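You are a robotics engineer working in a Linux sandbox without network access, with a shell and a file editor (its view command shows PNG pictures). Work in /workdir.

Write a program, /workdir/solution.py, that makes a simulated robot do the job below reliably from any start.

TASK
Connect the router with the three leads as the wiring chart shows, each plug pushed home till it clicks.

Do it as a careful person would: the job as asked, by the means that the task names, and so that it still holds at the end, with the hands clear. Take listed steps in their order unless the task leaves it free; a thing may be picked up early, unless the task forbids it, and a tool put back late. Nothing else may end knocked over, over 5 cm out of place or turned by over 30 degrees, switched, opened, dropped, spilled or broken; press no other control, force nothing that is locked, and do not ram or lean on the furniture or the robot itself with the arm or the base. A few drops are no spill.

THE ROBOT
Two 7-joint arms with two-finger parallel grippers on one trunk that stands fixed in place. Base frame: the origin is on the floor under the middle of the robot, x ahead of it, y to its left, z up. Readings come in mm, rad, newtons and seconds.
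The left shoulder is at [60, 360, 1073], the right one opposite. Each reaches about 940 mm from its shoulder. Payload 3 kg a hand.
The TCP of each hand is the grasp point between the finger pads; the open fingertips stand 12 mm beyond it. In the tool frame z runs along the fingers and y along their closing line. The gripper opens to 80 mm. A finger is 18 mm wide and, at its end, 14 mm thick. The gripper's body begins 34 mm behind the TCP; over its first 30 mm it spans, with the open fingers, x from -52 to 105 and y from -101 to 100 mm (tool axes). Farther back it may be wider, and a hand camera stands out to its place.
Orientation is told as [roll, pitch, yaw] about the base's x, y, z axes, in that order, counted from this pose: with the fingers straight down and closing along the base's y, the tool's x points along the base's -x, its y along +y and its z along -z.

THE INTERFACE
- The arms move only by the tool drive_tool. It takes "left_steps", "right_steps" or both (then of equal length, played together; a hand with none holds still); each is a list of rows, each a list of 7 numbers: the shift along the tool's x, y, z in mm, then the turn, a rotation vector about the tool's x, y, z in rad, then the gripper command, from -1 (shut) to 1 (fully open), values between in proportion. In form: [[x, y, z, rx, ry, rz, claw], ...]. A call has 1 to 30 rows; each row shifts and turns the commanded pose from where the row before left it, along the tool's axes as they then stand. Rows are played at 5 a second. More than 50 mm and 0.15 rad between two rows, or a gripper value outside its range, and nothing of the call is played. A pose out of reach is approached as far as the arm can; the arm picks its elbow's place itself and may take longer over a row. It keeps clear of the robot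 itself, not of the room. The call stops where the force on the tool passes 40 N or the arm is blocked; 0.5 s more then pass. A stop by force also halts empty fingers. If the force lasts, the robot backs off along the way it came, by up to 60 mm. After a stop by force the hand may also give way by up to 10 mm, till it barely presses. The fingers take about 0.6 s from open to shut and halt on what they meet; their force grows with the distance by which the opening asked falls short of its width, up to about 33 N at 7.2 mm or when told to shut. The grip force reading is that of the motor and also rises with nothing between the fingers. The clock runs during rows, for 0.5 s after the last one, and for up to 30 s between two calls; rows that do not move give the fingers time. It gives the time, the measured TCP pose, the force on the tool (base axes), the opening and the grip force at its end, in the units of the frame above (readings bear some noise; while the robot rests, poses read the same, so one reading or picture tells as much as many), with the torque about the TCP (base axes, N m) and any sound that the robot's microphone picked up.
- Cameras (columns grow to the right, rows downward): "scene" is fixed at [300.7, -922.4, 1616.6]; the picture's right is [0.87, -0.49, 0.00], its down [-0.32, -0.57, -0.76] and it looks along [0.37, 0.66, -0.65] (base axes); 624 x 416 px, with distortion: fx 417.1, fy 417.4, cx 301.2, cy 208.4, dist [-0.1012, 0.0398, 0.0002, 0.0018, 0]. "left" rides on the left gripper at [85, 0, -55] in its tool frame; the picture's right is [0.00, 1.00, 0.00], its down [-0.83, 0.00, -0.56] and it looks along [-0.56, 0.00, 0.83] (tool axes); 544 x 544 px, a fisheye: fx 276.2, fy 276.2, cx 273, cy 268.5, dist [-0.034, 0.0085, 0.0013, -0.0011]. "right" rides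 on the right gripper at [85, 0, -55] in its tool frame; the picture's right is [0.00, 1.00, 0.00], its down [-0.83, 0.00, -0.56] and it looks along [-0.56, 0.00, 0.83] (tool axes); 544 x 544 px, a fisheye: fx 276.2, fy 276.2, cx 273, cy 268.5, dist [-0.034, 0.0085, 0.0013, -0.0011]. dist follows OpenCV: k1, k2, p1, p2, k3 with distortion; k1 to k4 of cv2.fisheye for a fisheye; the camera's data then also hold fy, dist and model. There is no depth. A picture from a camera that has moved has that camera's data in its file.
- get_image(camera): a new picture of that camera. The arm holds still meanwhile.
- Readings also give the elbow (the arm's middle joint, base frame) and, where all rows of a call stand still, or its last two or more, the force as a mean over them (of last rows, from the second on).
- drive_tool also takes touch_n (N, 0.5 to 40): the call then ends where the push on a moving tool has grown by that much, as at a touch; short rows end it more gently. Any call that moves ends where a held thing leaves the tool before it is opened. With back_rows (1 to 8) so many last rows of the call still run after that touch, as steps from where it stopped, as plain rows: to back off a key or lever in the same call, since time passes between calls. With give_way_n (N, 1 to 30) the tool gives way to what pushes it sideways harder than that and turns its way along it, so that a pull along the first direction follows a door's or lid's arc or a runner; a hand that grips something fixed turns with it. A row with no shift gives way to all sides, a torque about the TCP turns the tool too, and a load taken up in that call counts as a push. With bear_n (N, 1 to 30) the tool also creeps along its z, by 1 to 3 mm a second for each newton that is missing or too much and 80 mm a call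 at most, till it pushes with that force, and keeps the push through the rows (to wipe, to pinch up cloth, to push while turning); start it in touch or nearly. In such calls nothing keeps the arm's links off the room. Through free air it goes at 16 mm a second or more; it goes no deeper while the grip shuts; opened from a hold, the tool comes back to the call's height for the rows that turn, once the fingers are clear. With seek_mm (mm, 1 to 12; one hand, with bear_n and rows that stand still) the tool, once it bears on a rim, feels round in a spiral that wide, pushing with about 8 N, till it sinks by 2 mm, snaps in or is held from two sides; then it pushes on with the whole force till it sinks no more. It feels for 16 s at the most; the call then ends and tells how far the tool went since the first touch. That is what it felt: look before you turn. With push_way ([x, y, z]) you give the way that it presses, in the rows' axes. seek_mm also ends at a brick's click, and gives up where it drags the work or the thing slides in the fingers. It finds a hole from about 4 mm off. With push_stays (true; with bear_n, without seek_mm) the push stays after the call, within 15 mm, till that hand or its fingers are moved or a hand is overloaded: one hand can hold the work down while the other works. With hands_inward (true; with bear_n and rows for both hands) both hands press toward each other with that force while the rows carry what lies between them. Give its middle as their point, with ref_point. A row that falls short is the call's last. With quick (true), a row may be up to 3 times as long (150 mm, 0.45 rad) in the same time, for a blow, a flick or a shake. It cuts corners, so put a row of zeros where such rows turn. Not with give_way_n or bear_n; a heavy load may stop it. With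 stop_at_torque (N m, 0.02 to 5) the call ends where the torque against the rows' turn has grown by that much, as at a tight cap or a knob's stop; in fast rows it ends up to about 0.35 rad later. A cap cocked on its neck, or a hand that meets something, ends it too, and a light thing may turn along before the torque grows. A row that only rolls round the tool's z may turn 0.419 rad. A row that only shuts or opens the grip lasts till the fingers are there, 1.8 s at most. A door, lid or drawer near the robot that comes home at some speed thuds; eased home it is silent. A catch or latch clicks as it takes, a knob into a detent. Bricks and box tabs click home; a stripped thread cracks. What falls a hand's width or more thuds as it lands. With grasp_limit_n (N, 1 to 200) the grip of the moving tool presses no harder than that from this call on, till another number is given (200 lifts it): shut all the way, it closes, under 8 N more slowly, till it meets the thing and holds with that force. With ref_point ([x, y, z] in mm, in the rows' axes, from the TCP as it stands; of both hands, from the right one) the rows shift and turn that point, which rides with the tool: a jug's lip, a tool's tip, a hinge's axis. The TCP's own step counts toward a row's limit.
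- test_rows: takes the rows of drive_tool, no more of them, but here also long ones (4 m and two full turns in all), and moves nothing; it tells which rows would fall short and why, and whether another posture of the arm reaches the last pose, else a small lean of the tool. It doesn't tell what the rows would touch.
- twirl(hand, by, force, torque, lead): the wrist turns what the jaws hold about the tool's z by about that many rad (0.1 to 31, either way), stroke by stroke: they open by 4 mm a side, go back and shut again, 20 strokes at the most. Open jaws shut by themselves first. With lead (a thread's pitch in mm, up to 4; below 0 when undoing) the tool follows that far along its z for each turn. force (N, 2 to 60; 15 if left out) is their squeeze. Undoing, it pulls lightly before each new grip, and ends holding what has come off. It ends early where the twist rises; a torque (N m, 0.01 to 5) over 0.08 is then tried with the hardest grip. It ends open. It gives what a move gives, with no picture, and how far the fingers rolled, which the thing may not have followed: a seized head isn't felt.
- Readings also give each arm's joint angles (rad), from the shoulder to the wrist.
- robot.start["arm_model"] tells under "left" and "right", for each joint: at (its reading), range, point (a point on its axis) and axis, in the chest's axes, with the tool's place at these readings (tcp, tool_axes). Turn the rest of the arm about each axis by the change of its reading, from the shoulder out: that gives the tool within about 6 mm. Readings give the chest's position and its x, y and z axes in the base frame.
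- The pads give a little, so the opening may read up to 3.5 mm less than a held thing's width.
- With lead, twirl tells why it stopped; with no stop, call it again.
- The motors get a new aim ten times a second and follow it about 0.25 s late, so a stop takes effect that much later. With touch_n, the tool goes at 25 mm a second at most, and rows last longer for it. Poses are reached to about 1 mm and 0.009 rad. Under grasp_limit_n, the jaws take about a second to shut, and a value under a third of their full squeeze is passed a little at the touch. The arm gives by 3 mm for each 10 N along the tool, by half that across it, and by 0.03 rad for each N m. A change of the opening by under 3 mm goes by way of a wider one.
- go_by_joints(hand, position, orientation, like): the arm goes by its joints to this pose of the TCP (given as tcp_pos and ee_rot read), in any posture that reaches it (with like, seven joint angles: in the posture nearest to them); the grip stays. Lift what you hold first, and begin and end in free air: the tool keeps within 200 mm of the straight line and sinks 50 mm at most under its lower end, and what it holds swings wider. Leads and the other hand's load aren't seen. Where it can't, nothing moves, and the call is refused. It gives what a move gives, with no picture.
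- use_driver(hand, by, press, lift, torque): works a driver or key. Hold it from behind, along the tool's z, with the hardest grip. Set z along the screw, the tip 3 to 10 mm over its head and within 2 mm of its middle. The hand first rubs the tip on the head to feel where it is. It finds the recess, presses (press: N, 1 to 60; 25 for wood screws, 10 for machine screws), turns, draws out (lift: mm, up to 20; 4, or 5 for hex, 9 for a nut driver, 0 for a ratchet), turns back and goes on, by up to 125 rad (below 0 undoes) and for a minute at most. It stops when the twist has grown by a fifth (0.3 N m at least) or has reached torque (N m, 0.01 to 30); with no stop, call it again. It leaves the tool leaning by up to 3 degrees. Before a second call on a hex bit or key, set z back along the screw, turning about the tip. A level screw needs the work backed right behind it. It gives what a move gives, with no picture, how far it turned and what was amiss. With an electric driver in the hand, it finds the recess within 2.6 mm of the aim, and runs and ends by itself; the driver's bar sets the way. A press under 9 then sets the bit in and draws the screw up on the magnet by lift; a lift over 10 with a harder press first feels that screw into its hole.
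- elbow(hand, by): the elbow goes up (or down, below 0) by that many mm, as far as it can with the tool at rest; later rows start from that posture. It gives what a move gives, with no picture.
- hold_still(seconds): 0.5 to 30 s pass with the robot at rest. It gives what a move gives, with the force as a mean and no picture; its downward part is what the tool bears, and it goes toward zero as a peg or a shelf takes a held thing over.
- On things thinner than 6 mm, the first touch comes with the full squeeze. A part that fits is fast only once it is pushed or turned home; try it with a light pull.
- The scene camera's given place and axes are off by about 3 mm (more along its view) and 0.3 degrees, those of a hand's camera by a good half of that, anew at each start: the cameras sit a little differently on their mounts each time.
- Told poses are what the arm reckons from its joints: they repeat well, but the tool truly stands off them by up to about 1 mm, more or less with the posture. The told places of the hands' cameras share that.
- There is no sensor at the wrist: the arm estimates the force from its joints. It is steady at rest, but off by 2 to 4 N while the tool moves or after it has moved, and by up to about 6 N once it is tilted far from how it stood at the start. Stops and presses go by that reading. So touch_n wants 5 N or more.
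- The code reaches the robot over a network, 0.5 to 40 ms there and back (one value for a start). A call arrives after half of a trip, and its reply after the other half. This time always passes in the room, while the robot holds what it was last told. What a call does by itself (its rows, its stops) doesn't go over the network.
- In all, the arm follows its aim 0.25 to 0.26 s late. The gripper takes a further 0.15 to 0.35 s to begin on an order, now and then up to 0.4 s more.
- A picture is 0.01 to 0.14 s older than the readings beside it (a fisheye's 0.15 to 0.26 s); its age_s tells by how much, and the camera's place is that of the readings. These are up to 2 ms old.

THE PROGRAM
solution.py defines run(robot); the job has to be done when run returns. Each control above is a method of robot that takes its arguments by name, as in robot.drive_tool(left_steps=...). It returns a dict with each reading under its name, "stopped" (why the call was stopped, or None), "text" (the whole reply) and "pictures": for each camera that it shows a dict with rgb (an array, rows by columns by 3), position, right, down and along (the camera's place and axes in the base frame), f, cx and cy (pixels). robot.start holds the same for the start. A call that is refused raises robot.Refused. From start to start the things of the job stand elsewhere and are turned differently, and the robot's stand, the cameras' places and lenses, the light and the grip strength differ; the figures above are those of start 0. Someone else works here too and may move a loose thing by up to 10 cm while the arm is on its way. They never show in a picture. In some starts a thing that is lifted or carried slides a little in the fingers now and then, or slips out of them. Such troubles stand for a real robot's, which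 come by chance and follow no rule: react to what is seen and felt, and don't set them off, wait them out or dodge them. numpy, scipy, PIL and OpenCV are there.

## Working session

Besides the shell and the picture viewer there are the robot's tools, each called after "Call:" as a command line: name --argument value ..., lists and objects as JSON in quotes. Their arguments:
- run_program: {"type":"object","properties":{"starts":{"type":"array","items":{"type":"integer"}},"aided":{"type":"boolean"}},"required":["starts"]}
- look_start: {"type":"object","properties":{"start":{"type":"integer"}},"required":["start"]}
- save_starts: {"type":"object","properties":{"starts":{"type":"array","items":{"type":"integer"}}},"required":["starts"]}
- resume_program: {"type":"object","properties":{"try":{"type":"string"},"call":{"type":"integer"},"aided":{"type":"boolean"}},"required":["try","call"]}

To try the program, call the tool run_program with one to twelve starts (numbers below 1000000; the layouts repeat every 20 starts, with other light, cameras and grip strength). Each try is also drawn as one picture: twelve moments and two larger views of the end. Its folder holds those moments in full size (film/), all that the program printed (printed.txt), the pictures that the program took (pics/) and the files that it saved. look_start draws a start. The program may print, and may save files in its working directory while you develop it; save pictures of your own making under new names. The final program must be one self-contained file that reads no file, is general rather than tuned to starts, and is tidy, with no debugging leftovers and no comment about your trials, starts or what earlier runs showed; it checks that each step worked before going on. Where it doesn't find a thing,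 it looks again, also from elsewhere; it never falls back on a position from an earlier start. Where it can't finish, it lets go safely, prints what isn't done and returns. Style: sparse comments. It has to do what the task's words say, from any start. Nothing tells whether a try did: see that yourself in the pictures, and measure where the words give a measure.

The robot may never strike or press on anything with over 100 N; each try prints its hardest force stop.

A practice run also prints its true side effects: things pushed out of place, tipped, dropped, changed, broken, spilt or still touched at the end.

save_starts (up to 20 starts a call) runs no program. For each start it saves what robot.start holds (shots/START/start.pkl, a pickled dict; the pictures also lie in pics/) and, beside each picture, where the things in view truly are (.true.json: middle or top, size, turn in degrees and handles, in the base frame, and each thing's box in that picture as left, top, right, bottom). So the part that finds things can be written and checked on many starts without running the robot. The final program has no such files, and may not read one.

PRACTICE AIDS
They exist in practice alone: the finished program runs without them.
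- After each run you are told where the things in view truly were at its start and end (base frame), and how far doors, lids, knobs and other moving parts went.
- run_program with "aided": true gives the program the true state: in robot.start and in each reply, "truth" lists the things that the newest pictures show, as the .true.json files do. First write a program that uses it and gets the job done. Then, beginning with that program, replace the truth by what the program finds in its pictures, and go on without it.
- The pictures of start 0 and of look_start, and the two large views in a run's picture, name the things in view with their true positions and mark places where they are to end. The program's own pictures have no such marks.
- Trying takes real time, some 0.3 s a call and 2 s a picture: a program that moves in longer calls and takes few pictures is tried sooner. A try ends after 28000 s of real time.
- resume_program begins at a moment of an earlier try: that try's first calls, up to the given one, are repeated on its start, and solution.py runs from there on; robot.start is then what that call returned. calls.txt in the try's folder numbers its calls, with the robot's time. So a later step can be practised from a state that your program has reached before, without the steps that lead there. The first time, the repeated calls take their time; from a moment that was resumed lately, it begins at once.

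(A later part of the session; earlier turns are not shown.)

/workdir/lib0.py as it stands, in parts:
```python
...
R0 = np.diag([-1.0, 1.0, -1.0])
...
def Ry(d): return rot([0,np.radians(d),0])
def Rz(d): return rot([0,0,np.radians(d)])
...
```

Call:
run_program --starts '[0]' --aided true

```text
start 0: the program ran to its end; ended at 21 s after 25 calls; force stops 0; side effects: none; picture: runs/002_start0/film.png
truly, at the start (base frame, mm): blue lead middle [694.0, -12.0, 803.0]; blue plug middle [697.0, 180.0, 806.0], turned -1.0 degrees; blue plug middle [692.0, -205.0, 806.0], turned 179.0 degrees; yellow lead middle [598.0, 0.0, 803.0]; yellow plug middle [603.0, 193.0, 806.0], turned -1.0 degrees; yellow plug middle [594.0, -192.0, 806.0], turned 179.0 degrees; black lead middle [621.0, -152.0, 803.0]; black plug middle [632.0, 38.0, 806.0], turned -3.0 degrees; black plug middle [610.0, -343.0, 806.0], turned 177.0 degrees
truly, at the end (base frame, mm): blue lead middle [694.0, -12.0, 803.0]; blue plug middle [697.0, 180.0, 806.0], turned -1.0 degrees; blue plug middle [692.0, -205.0, 806.0], turned 179.0 degrees; yellow lead middle [598.0, 0.0, 803.0]; yellow plug middle [603.0, 193.0, 806.0], turned -1.0 degrees; yellow plug middle [594.0, -192.0, 806.0], turned 179.0 degrees; black lead middle [621.0, -152.0, 803.0]; black plug middle [632.0, 38.0, 806.0], turned -3.0 degrees; black plug middle [610.0, -343.0, 806.0], turned 177.0 degrees; remote control middle [720.0, -400.0, 809.0], turned 160.0 degrees; top sideboard drawer middle [712.0, -450.0, 630.0], slid to 0.0 (shut 0.0, open 308.0)
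truly, parts that move: left sideboard door turns from 0 (shut) to 108 (open) degrees: 0 at the start, 0 to 0 on the way, 0 at the end; yellow spray button slides from 0 (shut) to 5 (open) mm: -0 at the start, -0 to -0 on the way, -0 at the end; top sideboard drawer slides from 0 (shut) to 308 (open) mm: 0 at the start, 0 to 0 on the way, 0 at the end
joints allow a turn about the tool's z of", 'chest position', 'chest axes', 'truth', 'pictures']) []
time: 1.4
left_tcp_pos: [550.6, 129.5, 1133.4]
left_ee_rot: [0.0, -0.002, 0.0]
left_ft_force: [-0.9, 0.2, -0.3]
left_moment: [0.0, -0.08, 0.03]
left_grip_width: 80.0
left_grip_force: 0.0
left_joint angles: [0.353, -0.056, 0.086, 1.972, 0.005, 1.223, 0.436]
left_elbow: [118.2, 330.8, 1393.0]
right_tcp_pos: [519.1, -330.2, 1100.4]
right_ee_rot: [0.002, 0.0, 0.002]
right_ft_force: [-2.2, 0.8, 0.0]
right_moment: [-0.17, -0.39, 0.03]
right_grip_width: 80.0
right_grip_force: 0.0
right_joint angles: [0.026, -0.283, 0.035, 2.302, 0.012, 1.124, 0.052]
right_elbow: [50.9, -356.8, 1399.0]
right joints allow a turn about the tool's z of: [2.094, -3.84]
chest position: [-0.2, 0.3, 1073.0]
chest axes: [[1.0, 0.0, 0.0002], [0.0, 1.0, -0.0002], [-0.0002, 0.0002, 1.0]]
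left move err [-10.5  -1.2   5.5] [ 0.06 -1.15  0.1 ] F [-1.1, 0.6, -0.4] w 80.0 q [0.253, 1.054, 0.051, 0.548, 0.047, 1.859, 0.293]
dict_keys(['stopped', 'text', 'taken', 'truth', 'pictures'])
taken
left move err [-0.6 -0.2  0. ] [-0.11  0.49 -0.09] F [-2.2, -0.8, 0.1] w 80.0 q [0.195, 0.853, 0.068, 1.187, -0.005, 1.279, 0.246]
left move err [-1.  -0.4  0.3] [ 0.   -0.32  0.  ] F [-0.2, -0.5, 0.6] w 80.0 q [0.333, 1.023, 0.087, 0.887, -0.012, 1.389, 0.389]
left move err [-0.5 30.9 -0.1] [ 0.   -0.32  0.  ] F [-1.9, -0.1, -0.6] w 80.0 q [0.396, 1.236, 0.084, 0.501, -0.01, 1.559, 0.431]
left move err [ -1.7 148.3   0.2] [ 0.   -0.32  0.  ] F [-0.7, -0.2, -1.9] w 80.0 q [0.403, 1.278, 0.087, 0.424, -0.012, 1.595, 0.435]
left move err [-0.6 -1.1  0.1] [-0.06 -0.17 -0.  ] F [-1.5, 0.1, 0.4] w 80.0 q [0.232, 0.63, 0.049, 1.759, -0.04, 0.75, 0.3]
left move err [-0.5  0.9 -0.3] [ 0.   -0.17  0.  ] F [-0.8, -0.5, 1.2] w 80.0 q [0.234, 0.482, 0.051, 2.021, -0.042, 0.637, 0.312]
left move err [ 0.4  0.6 -0.4] [0.29 0.52 0.23] F [-0.3, -0.3, -0.3] w 80.0 q [0.428, 0.654, 0.079, 1.712, -0.068, 0.787, 0.541]
left move err [0.4 0.3 0.2] [-0.11 -0.23 -0.11] F [-0.3, -0.1, -0.9] w 80.0 q [0.363, 0.223, 0.089, 1.967, -0.024, 0.948, 0.463]
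right move err [-0.7  0.2 -0.6] [ 0.1   0.32 -0.11] F [0.0, -0.2, -0.7] w 80.0 q [0.007, 0.005, -0.258, 2.436, 0.574, 0.232, -0.778]
right move err [0.4 0.  0.4] [-0.29 -0.4  -0.17] F [-0.9, 0.2, 0.3] w 80.0 q [0.112, -0.052, -0.051, 2.328, -0.01, 0.859, 0.073]
right move err [-0.7  0.5  0.1] [ 0.19 -0.07  0.21] F [0.3, -0.8, -0.9] w 80.0 q [0.188, 0.152, -0.103, 2.306, 1.15, 1.014, -2.306]
```

```bash
cd /workdir; ls runs/002_start0 runs/002_start0/*/ | head -80; cat runs/002_start0/calls.txt | cut -c1-150 | head -30; cat > tools.py <<'EOF'
import pickle, numpy as np, cv2, glob, json
def load(f):
    return pickle.load(open(f,'rb'))
def mont(ims, n, out, q=92):
    ims=list(ims)
    h=max(i.shape[0] for i in ims); w=max(i.shape[1] for i in ims)
    ims=[np.pad(i,((0,h-i.shape[0]),(0,w-i.shape[1]),(0,0))) for i in ims]
    while len(ims)%n: ims.append(ims[0]*0)
    cv2.imwrite(out,np.vstack([np.hstack(ims[i:i+n]) for i in range(0,len(ims),n)])[:,:,::-1],[1,q] if out.endswith('jpg') else [])
EOF
python3 -c "
from tools import *
fs=glob.glob('runs/002_start0/**/a*.pkl',recursive=True); d=fs[0].rsplit('/',1)[0]; print(d)
mont([load(f'{d}/a{i}.pkl')['pic']['rgb'][::-1,::-1] for i in [0,1,2,3,5,6,7,8,9]],3,'v/a.jpg')
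"
```

```text
runs/002_start0:
a0.pkl
a1.pkl
a10.pkl
a2.pkl
a3.pkl
a4.pkl
a5.pkl
a6.pkl
a7.pkl
a8.pkl
a9.pkl
calls.txt
film
film.png
pics
printed.txt
solution.py

runs/002_start0/film/:
00_0s.png
01_5s.png
02_5s.png
03_10s.png
04_10s.png
05_16s.png
06_16s.png
07_21s.png
08_21s.png
09_21s.png
10_21s.png
11_21s.png

runs/002_start0/pics/:
000_left.json
000_left.png
000_right.json
000_right.png
000_scene.json
000_scene.png
003_left.json
003_left.png
004_left.json
004_left.png
007_left.json
007_left.png
009_left.json
009_left.png
011_left.json
011_left.png
013_left.json
013_left.png
016_left.json
016_left.png
018_left.json
018_left.png
020_left.json
020_left.png
024_right.json
024_right.png
028_right.json
028_right.png
029_scene.json
029_scene.png
1 1.4 s drive_tool
2 3.6 s drive_tool
3 3.6 s get_image
4 3.7 s get_image
5 5.0 s drive_tool
6 5.0 s get_image
7 6.3 s drive_tool
8 6.3 s get_image
9 7.4 s drive_tool
10 7.4 s get_image
11 8.2 s drive_tool
12 8.2 s get_image
13 10.2 s drive_tool
14 10.2 s get_image
15 11.1 s drive_tool
16 11.2 s get_image
17 12.5 s drive_tool
18 12.5 s get_image
19 14.3 s drive_tool
20 16.2 s drive_tool
21 16.3 s get_image
22 17.8 s drive_tool
23 21.3 s drive_tool
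24 21.4 s get_image
25 21.4 s get_image
runs/002_start0
```

View /workdir/v/a.jpg

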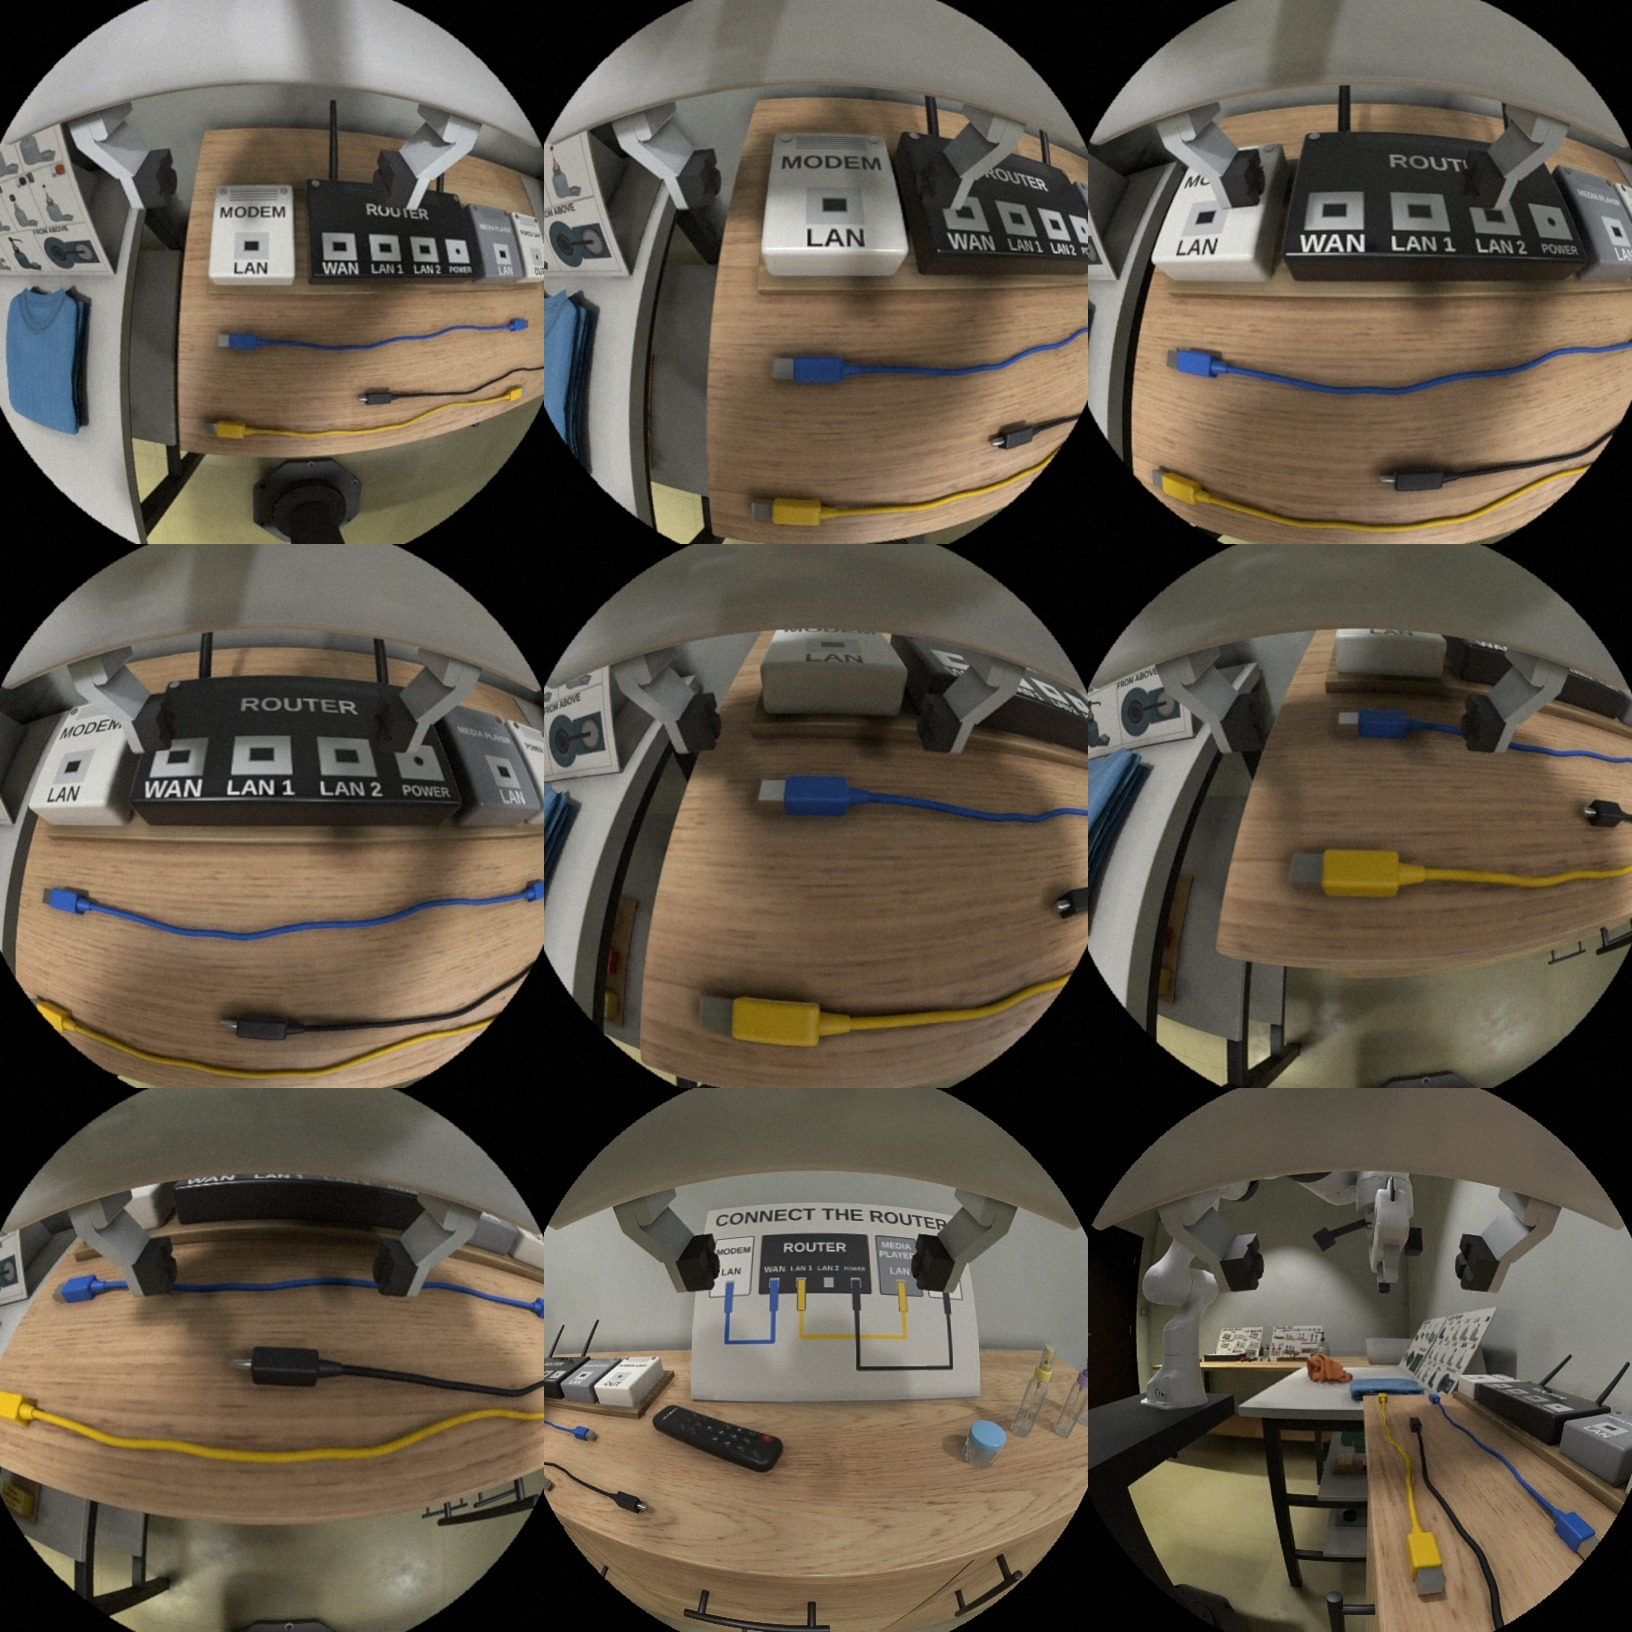

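```bash
cd /workdir; cat >> tools.py <<'EOF'
def project(p, X):
    X=np.asarray(X,float); d=X-np.asarray(p['position'])
    c=np.stack([d@np.asarray(p['right']),d@np.asarray(p['down']),d@np.asarray(p['along'])],-1)
    k=p['dist']
    if p['model']=='fisheye':
        r=np.hypot(c[...,0],c[...,1])+1e-9; t=np.arctan2(r,c[...,2]); t2=t*t
        s=t*(1+t2*(k[0]+t2*(k[1]+t2*(k[2]+t2*k[3]))))/r
        x,y=c[...,0]*s,c[...,1]*s
    else:
        a,b=c[...,0]/c[...,2],c[...,1]/c[...,2]; r2=a*a+b*b; g=1+r2*(k[0]+r2*(k[1]+r2*k[4]))
        x=a*g+2*k[2]*a*b+k[3]*(r2+2*a*a); y=b*g+k[2]*(r2+2*b*b)+2*k[3]*a*b
    return np.stack([p['cx']+p['f']*x,p['cy']+p['fy']*y],-1)
def ray(p,uv):
    uv=np.asarray(uv,float); x=(uv[...,0]-p['cx'])/p['f']; y=(uv[...,1]-p['cy'])/p['fy']; k=p['dist']
    if p['model']=='fisheye':
        td=np.hypot(x,y)+1e-12; t=td.copy()
        for _ in range(10):
            t2=t*t; t=td/(1+t2*(k[0]+t2*(k[1]+t2*(k[2]+t2*k[3]))))
        c=np.stack([np.sin(t)*x/td,np.sin(t)*y/td,np.cos(t)],-1)
    else:
        q=cv2.undistortPoints(np.stack([x,y],-1).reshape(-1,1,2),np.eye(3),np.array(k,float)).reshape(uv.shape)
        c=np.concatenate([q,np.ones(q.shape[:-1]+(1,))],-1); c/=np.linalg.norm(c,axis=-1,keepdims=True)
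    return c@np.array([p['right'],p['down'],p['along']])
def ortho(p,x0,x1,y0,y1,z,s):
    xs=np.arange(x1,x0,-1/s); ys=np.arange(y1,y0,-1/s)
    X=np.stack(np.broadcast_arrays(xs[:,None],ys[None,:],z),-1)
    uv=project(p,X).astype(np.float32)
    return cv2.remap(p['rgb'],uv[...,0],uv[...,1],cv2.INTER_CUBIC)
def crop(im,u0,v0,u1,v1,s): return cv2.resize(np.ascontiguousarray(im[v0:v1,u0:u1]),None,fx=s,fy=s,interpolation=cv2.INTER_CUBIC)
EOF
python3 -c "
from tools import *
P=[load(f'runs/002_start0/a{i}.pkl')['pic'] for i in range(11)]
for z in range(828,846,2):
    a=ortho(P[2],760,810,30,115,z,3).astype(float).mean(2); b=ortho(P[0],760,810,30,115,z,3).astype(float).mean(2); c=ortho(P[3],760,810,30,115,z,3).astype(float).mean(2)
    print(z,np.corrcoef(a.ravel(),b.ravel())[0,1],np.corrcoef(a.ravel(),c.ravel())[0,1])
f=lambda i:P[i]['rgb'][::-1,::-1]
mont([crop(f(1),230,150,350,270,4),crop(f(3),220,160,460,280,4)[:,:480],crop(f(3),220,160,460,280,4)[:,480:],crop(f(5),200,190,320,310,4),crop(f(7),220,220,340,340,4),crop((255*(f(9)/255.)**.6).astype(np.uint8),80,100,200,220,4)],3,'v/a.jpg')
"; python3 -c "
from PIL import Image; print(Image.open('/workdir/runs/002_start0/film.png').size, Image.open('/workdir/runs/002_start0/film/07_21s.png').size)"
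```

```text
828 0.13414769222365822 0.28964727630551695
830 0.20247656766806071 0.3326274243954247
832 0.2743918015915056 0.38402786645462755
834 0.3512254881465045 0.4244554385312561
836 0.43052504315755474 0.4681057653391183
838 0.5187627894527321 0.5154612064978698
840 0.6239993821905775 0.556301285768365
842 0.7546181158866903 0.6089425090958298
844 0.871353981586553 0.7016768732183952
(1280, 1000) (640, 400)
```

View /workdir/v/a.jpg

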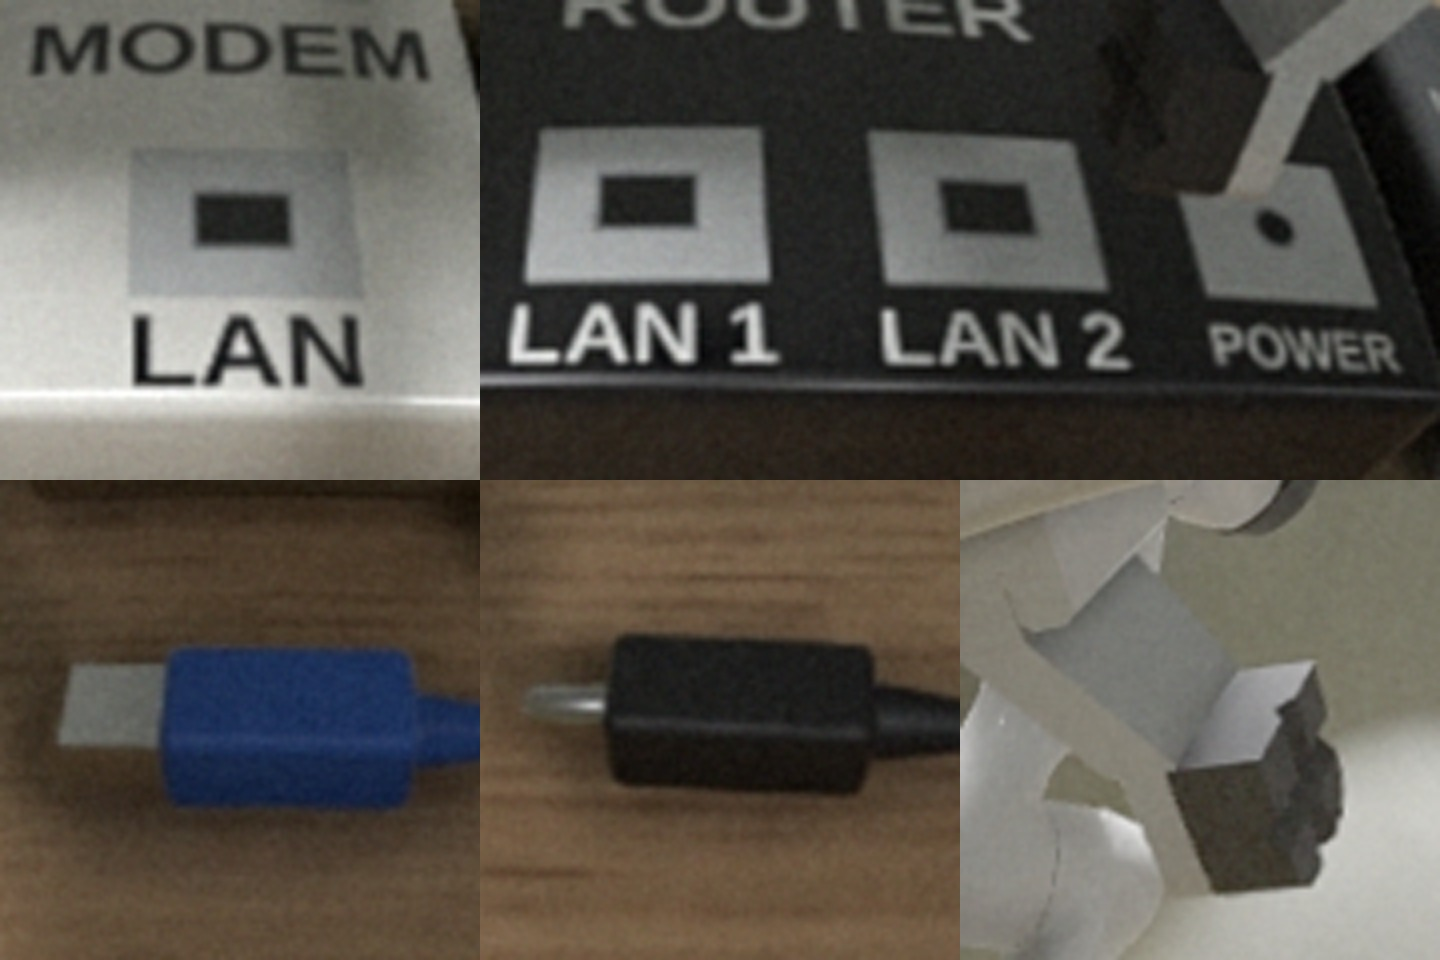

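View /workdir/runs/002_start0/film.png

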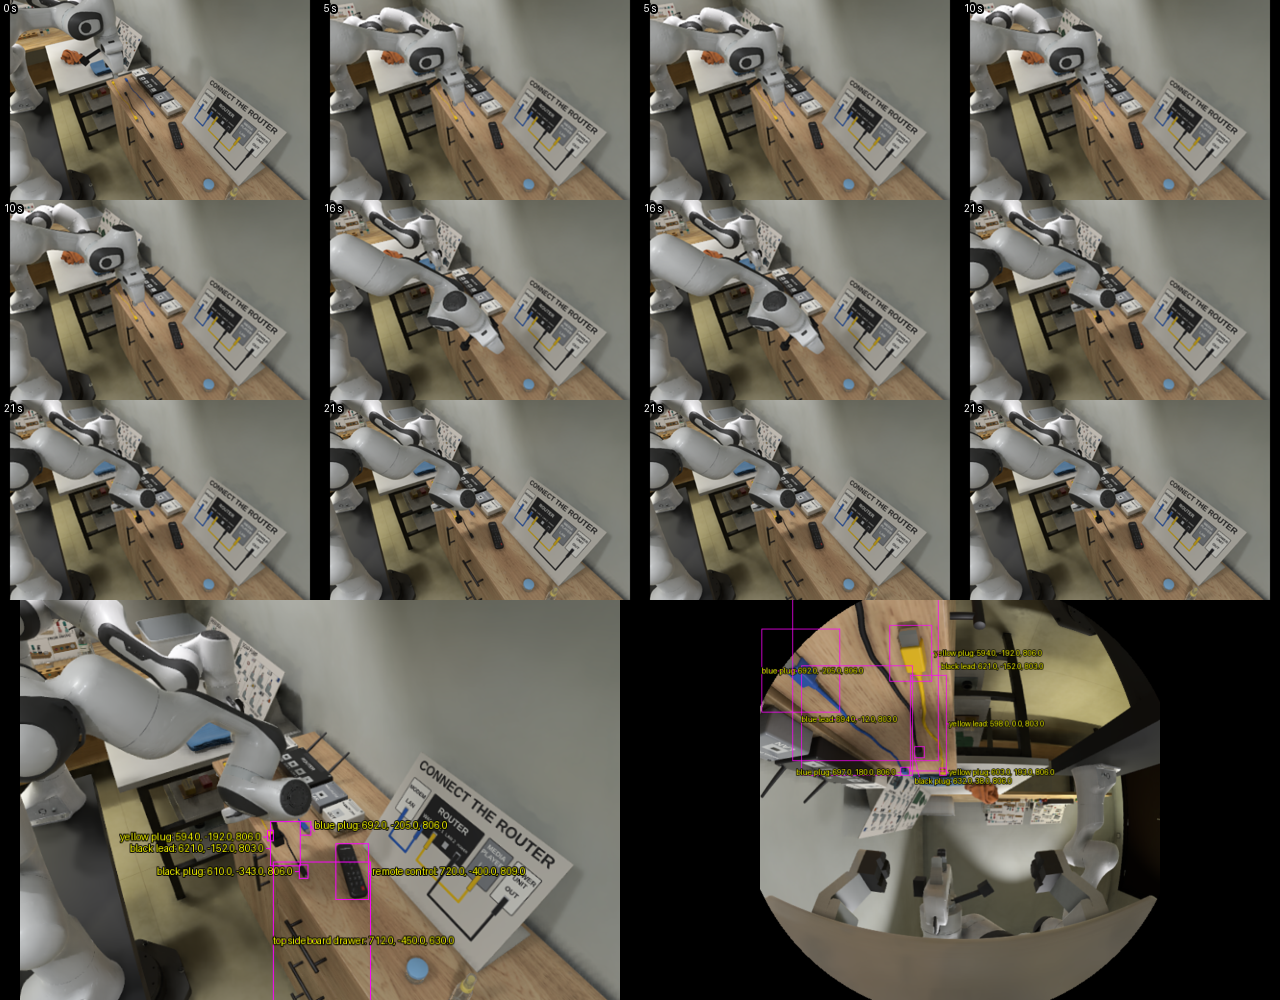

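```bash
cd /workdir; cat >> tools.py <<'EOF'
def grid(im,x1,y1,s,step=10):
    im=im.copy()
    for x in range(int(x1//step*step),int(x1-im.shape[0]/s),-step):
        v=int((x1-x)*s); cv2.line(im,(0,v),(12,v),(255,0,0),1); cv2.putText(im,str(x),(14,v+4),0,0.4,(255,0,0),1)
    for y in range(int(y1//step*step),int(y1-im.shape[1]/s),-step):
        u=int((y1-y)*s); cv2.line(im,(u,0),(u,12),(255,0,0),1); cv2.putText(im,str(y),(u-12,24),0,0.4,(255,0,0),1)
    return im
EOF
python3 -c "
from tools import *
P=[load(f'runs/002_start0/a{i}.pkl')['pic'] for i in range(11)]
for z in np.arange(843,852,1):
    a=ortho(P[2],760,810,30,115,z,3).astype(float).mean(2); b=ortho(P[0],760,810,30,115,z,3).astype(float).mean(2); c=ortho(P[3],760,810,30,115,z,3).astype(float).mean(2)
    m0=ortho(P[0],760,840,150,200,z,3).astype(float).mean(2); m1=ortho(P[1],760,840,150,200,z,3).astype(float).mean(2)
    print(z,np.corrcoef(a.ravel(),b.ravel())[0,1],np.corrcoef(a.ravel(),c.ravel())[0,1],np.corrcoef(m0.ravel(),m1.ravel())[0,1])
mont([grid(ortho(P[0],740,900,-220,240,846,3.5),900,240,3.5,20),grid(ortho(P[3],740,900,-220,240,846,3.5),900,240,3.5,20)],1,'v/a.jpg')
ims=[]
for s in [0,1,3,5,7,9,11,17]:
    d=load(f'shots/{s}/start.pkl'); ims.append(grid(ortho(d['pictures']['right'],500,960,-500,400,846,1),960,400,1,50))
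mont(ims,2,'v/b.jpg')
"
```

```text
843 0.8186345738070486 0.6498849735609318 0.47690748300465813
844 0.871353981586553 0.7016768732183952 0.4905303870637464
845 0.9050967847857502 0.7566664667567468 0.5023120109458179
846 0.9159742401652967 0.8065311792658996 0.5143598695770414
847 0.9048450504523586 0.8443871090488818 0.5267021343604386
848 0.875651590514836 0.8660952814656833 0.5437562486260072
849 0.8344594018234563 0.8718968419762105 0.5617804340111412
850 0.7876338157908486 0.8661896507547193 0.5808023655706627
851 0.7376412527157999 0.8542088229470597 0.5987200257511671
```

View /workdir/v/a.jpg

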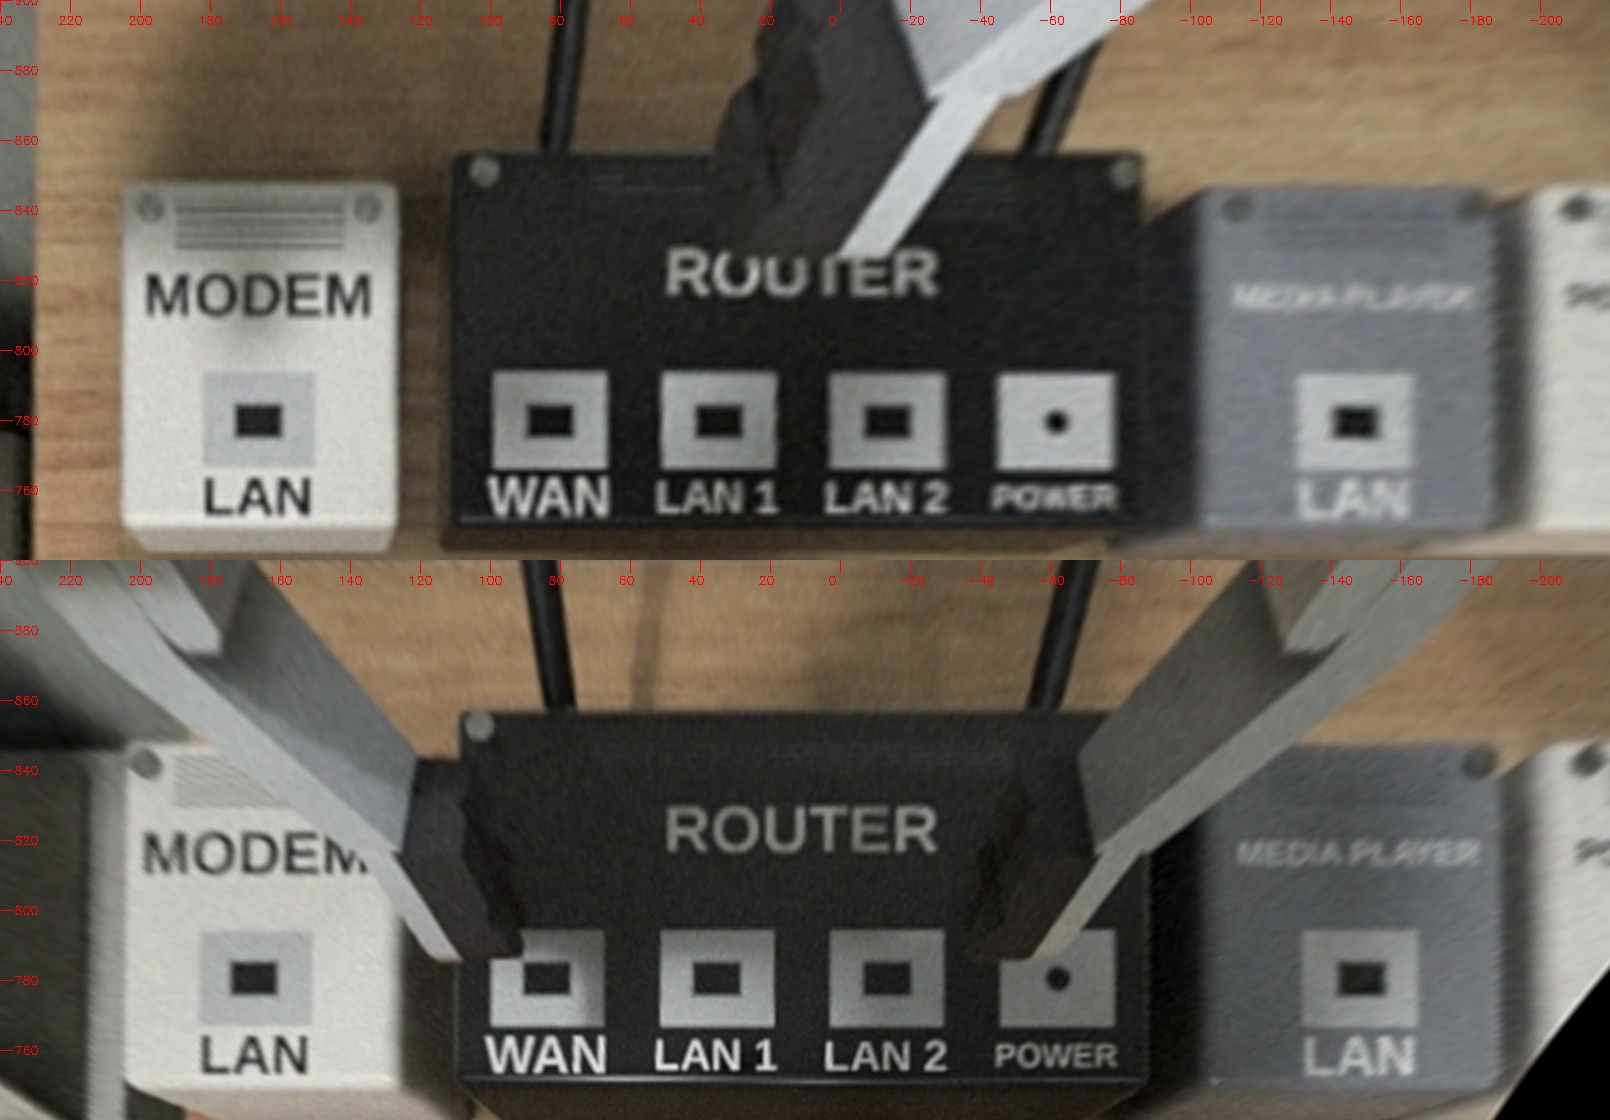

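View /workdir/v/b.jpg

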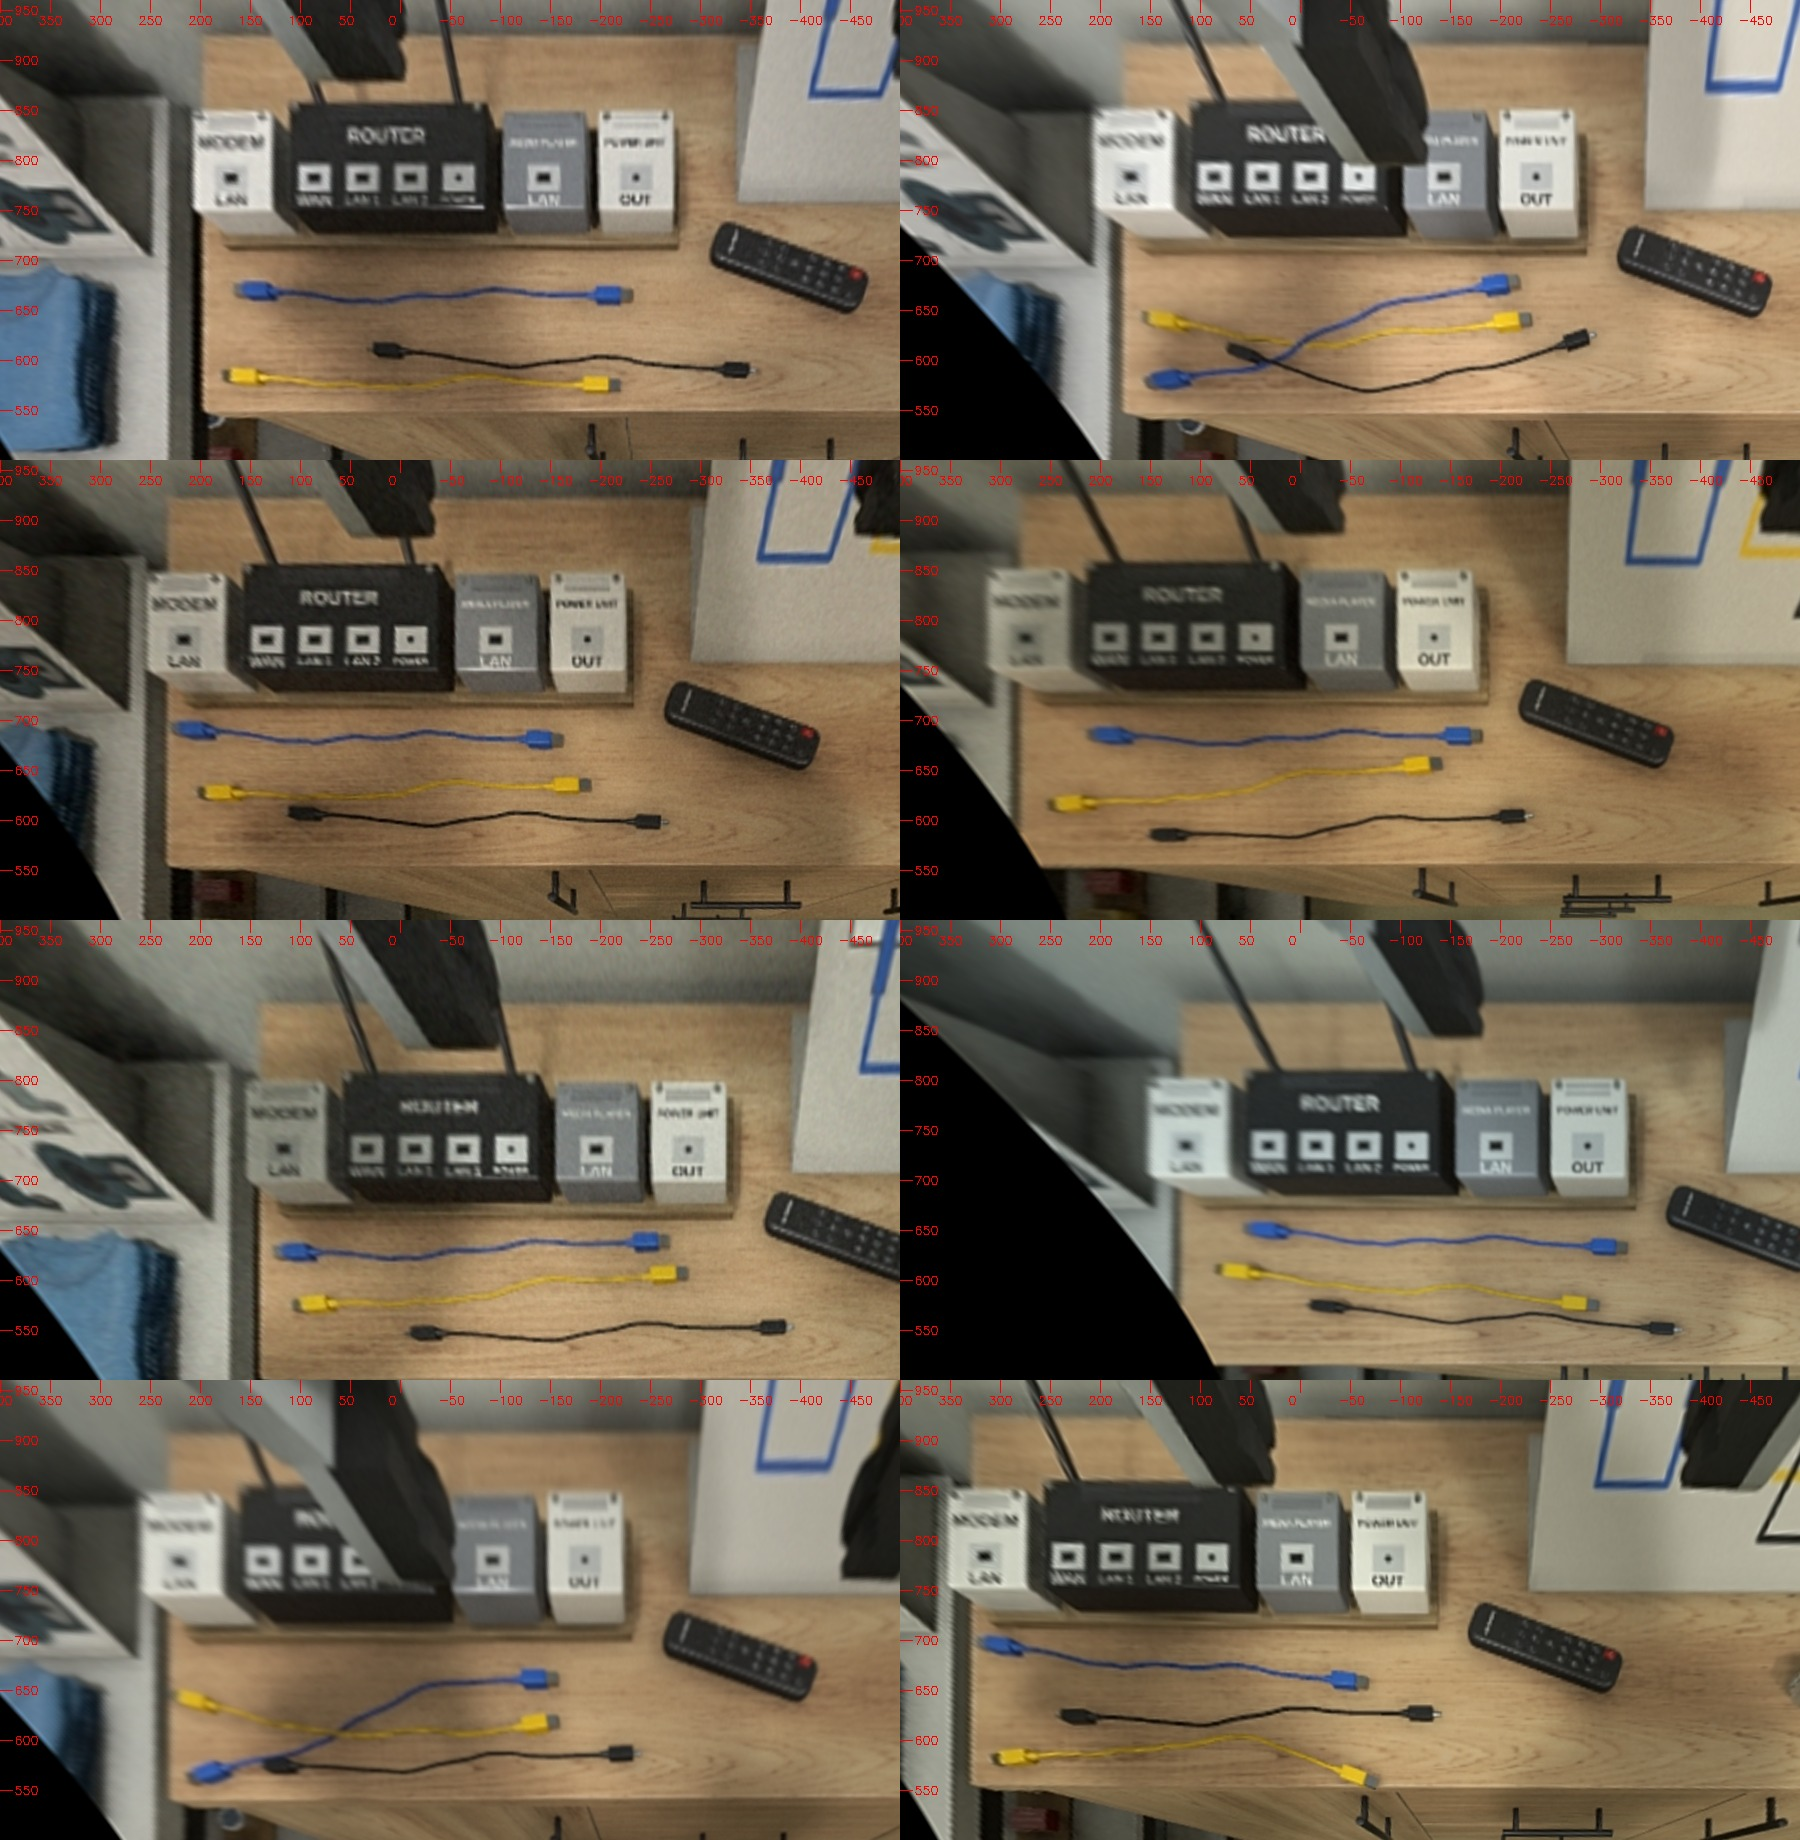

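```bash
cd /workdir; cat > kin.py <<'EOF'
import numpy as np, pickle
from scipy.spatial.transform import Rotation as Rot
from lib0 import *
class Arm:
    def __init__(s, start, h):
        m=start['arm_model'][h]; C=np.array(start['chest axes']).T; c=np.array(start['chest position'])
        s.at=np.array(m['at']); s.lo,s.hi=np.array(m['range']).T
        s.pt=np.array(m['point'])@C.T+c; s.ax=np.array(m['axis'])@C.T; s.ax/=np.linalg.norm(s.ax,axis=1)[:,None]
        s.tcp=C@np.array(m['tcp'])+c; s.R=C@np.array(m['tool_axes']).T
    def fk(s,q):
        R=np.eye(3); t=np.zeros(3); P=[];A=[]
        for i in range(7):
            P.append(R@s.pt[i]+t); A.append(R@s.ax[i])
            a=s.ax[i]; d=q[i]-s.at[i]; K=np.array([[0,-a[2],a[1]],[a[2],0,-a[0]],[-a[1],a[0],0]])
            Q=np.eye(3)+np.sin(d)*K+(1-np.cos(d))*K@K
            t=t+R@(s.pt[i]-Q@s.pt[i]); R=R@Q
        return R@s.tcp+t,R@s.R,np.array(P),np.array(A)
    def ik(s,p,R,q,n=60):
        q=np.array(q,float)
        for _ in range(n):
            x,Q,P,A=s.fk(q)
            e=np.r_[(p-x)/300,Rot.from_matrix(R@Q.T).as_rotvec()]
            if np.abs(e).max()<1e-3: return q
            J=np.r_[np.cross(A,x-P).T/300,A.T]
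            dq=J.T@np.linalg.solve(J@J.T+1e-3*np.eye(6),e)
            q=np.clip(q+dq*min(1,0.4/np.abs(dq).max()),s.lo,s.hi)
        return None
EOF
cat > t1.py <<'EOF'
from kin import *
np.set_printoptions(precision=2,suppress=True,linewidth=200)
st=pickle.load(open('shots/0/start.pkl','rb'))
rng=np.random.default_rng(0)
A=Arm(st,'left')
def show(name,p,R):
    sols=[]
    for _ in range(150):
        q=A.ik(np.array(p,float),R,rng.uniform(A.lo,A.hi))
        if q is None: continue
        if q[1]<0 or abs(q[0])>1.8: continue
        x,Q,P,Ax=A.fk(q)
        m=np.minimum(q-A.lo,A.hi-q).min()
        if m>0.1 and P[3][2]>1100: sols.append((q,P,m))
    print(name,p,len(sols))
    seen=set()
    for q,P,m in sorted(sols,key=lambda s:(np.round(s[0][4]/1.0),s[0][2])):
        k=(round(q[4]/1.0),round(q[2]/0.8))
        if k in seen: continue
        seen.add(k); print('   ',q,'elbow',P[3].round(),'wrist',P[4].round(),'m %.2f'%m)
for y in [320,166,0,-100]:
    show('opt2 a=80',[773,y,865],Ry(-80)@Rz(180)@R0)
for y in [320,166,0,-100]:
    show('opt1 a=48',[773,y,865],Ry(-48)@R0)
EOF
python3 t1.py
```

```text
opt2 a=80 [773, 320, 865] 0
opt2 a=80 [773, 166, 865] 8
    [ 1.28  1.3  -1.12  1.7  -2.63  0.41  0.72] elbow [ 221.   81. 1123.] wrist [581. 108. 966.] m 0.23
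    [ 0.53  0.73 -0.23  1.82 -2.68  0.79 -0.12] elbow [ 303.  239. 1254.] wrist [584. 176. 987.] m 0.19
opt2 a=80 [773, 0, 865] 12
    [ 0.19  0.94  0.44  1.58 -2.53  0.97 -0.68] elbow [ 346.  268. 1200.] wrist [581.  55. 968.] m 0.33
    [ 1.21  1.2  -0.95  1.43 -1.99  0.34 -0.09] elbow [ 233.   92. 1141.] wrist [584.   8. 987.] m 0.52
    [ 0.82  0.92 -0.35  1.51 -2.24  0.67 -0.36] elbow [ 285.  161. 1201.] wrist [583.  31. 982.] m 0.63
opt2 a=80 [773, -100, 865] 16
    [ 0.22  1.18  0.66  1.29 -2.53  1.05 -0.93] elbow [ 357.  240. 1134.] wrist [578. -29. 953.] m 0.33
    [ 1.12  1.24 -0.78  1.19 -1.61  0.43 -0.57] elbow [ 252.  100. 1121.] wrist [582. -53. 974.] m 0.49
    [ 0.8   1.07 -0.21  1.22 -2.01  0.7  -0.65] elbow [ 293.  147. 1154.] wrist [581. -47. 970.] m 0.66
    [ 0.39  1.09  0.4   1.27 -2.37  0.95 -0.83] elbow [ 339.  209. 1151.] wrist [580. -35. 960.] m 0.50
opt1 a=48 [773, 320, 865] 17
    [-0.98  1.2   1.14  1.84 -2.28  0.62  1.4 ] elbow [ 293.  574. 1154.] wrist [609. 407. 993.] m 0.52
    [-1.05  1.34  1.24  1.87 -2.32  0.72  1.3 ] elbow [ 285.  593. 1118.] wrist [603. 405. 986.] m 0.38
    [ 0.42  0.79 -0.5   1.97 -0.46 -0.44  0.71] elbow [ 327.  285. 1245.] wrist [575. 378. 954.] m 0.13
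    [ 0.33  0.75 -0.36  1.99 -0.29 -0.43  0.49] elbow [ 327.  299. 1250.] wrist [567. 361. 946.] m 0.15
    [-0.09  0.75  0.28  1.96  0.5  -0.45 -0.52] elbow [ 334.  362. 1250.] wrist [568. 276. 947.] m 0.12
    [ 1.18  1.37 -1.23  1.84  2.28  0.62 -1.16] elbow [ 253.   99. 1110.] wrist [595. 239. 977.] m 0.36
    [ 1.02  1.1  -1.01  1.79  2.22  0.41 -1.39] elbow [ 276.  139. 1179.] wrist [609. 233. 992.] m 0.63
    [ 0.46  0.77 -0.35  1.62  2.51  0.03 -2.2 ] elbow [ 319.  264. 1247.] wrist [ 654.  249. 1042.] m 0.35
opt1 a=48 [773, 166, 865] 21
    [ 0.68  0.9  -0.6   1.41 -2.4  -0.17 -3.35] elbow [ 314.  213. 1216.] wrist [ 677.  184. 1067.] m 0.29
    [-0.28  0.82  0.6   1.7  -2.04  0.43  1.84] elbow [ 340.  394. 1237.] wrist [ 635.  251. 1021.] m 0.24
    [ 0.83  0.9  -0.73  1.86 -0.52 -0.3   1.11] elbow [ 293.  187. 1222.] wrist [593. 245. 974.] m 0.28
    [ 0.8   0.87 -0.65  1.88 -0.31 -0.29  0.88] elbow [ 294.  190. 1225.] wrist [582. 234. 962.] m 0.28
    [ 0.65  0.82 -0.3   1.84  0.59 -0.3  -0.11] elbow [ 302.  207. 1230.] wrist [561. 156. 939.] m 0.27
    [ 1.31  1.37 -1.16  1.69  2.02  0.4  -0.79] elbow [ 214.   74. 1104.] wrist [578. 104. 957.] m 0.36
opt1 a=48 [773, 0, 865] 19
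    [ 0.22  0.89  0.32  1.45 -1.66  0.48  1.76] elbow [ 343.  271. 1210.] wrist [ 630.   86. 1016.] m 0.32
    [-0.01  0.99  0.66  1.46 -1.85  0.66  1.72] elbow [ 361.  313. 1191.] wrist [ 628.   87. 1013.] m 0.36
    [ 0.92  0.97 -0.61  1.55 -0.64  0.03  1.35] elbow [ 279.  152. 1196.] wrist [606.  86. 989.] m 0.61
    [ 0.69  0.89 -0.33  1.48 -1.17  0.18  1.67] elbow [ 305.  194. 1211.] wrist [ 625.   88. 1010.] m 0.40
    [ 1.12  1.1  -0.74  1.57  0.48  0.01  0.45] elbow [ 246.  106. 1161.] wrist [566.  38. 945.] m 0.59
    [ 1.3   1.33 -1.    1.47  1.25  0.21 -0.03] elbow [ 213.   73. 1104.] wrist [560.  -2. 938.] m 0.40
opt1 a=48 [773, -100, 865] 10
    [ 0.1   1.25  0.9   1.17 -1.92  0.88  1.57] elbow [ 368.  265. 1123.] wrist [ 619.  -12. 1003.] m 0.48
    [ 0.79  1.05 -0.31  1.21 -0.83  0.34  1.44] elbow [ 299.  156. 1162.] wrist [611. -13. 995.] m 0.64
    [ 1.19  1.3  -0.88  1.25  0.47  0.26  0.67] elbow [ 238.   88. 1107.] wrist [573. -45. 952.] m 0.43
```

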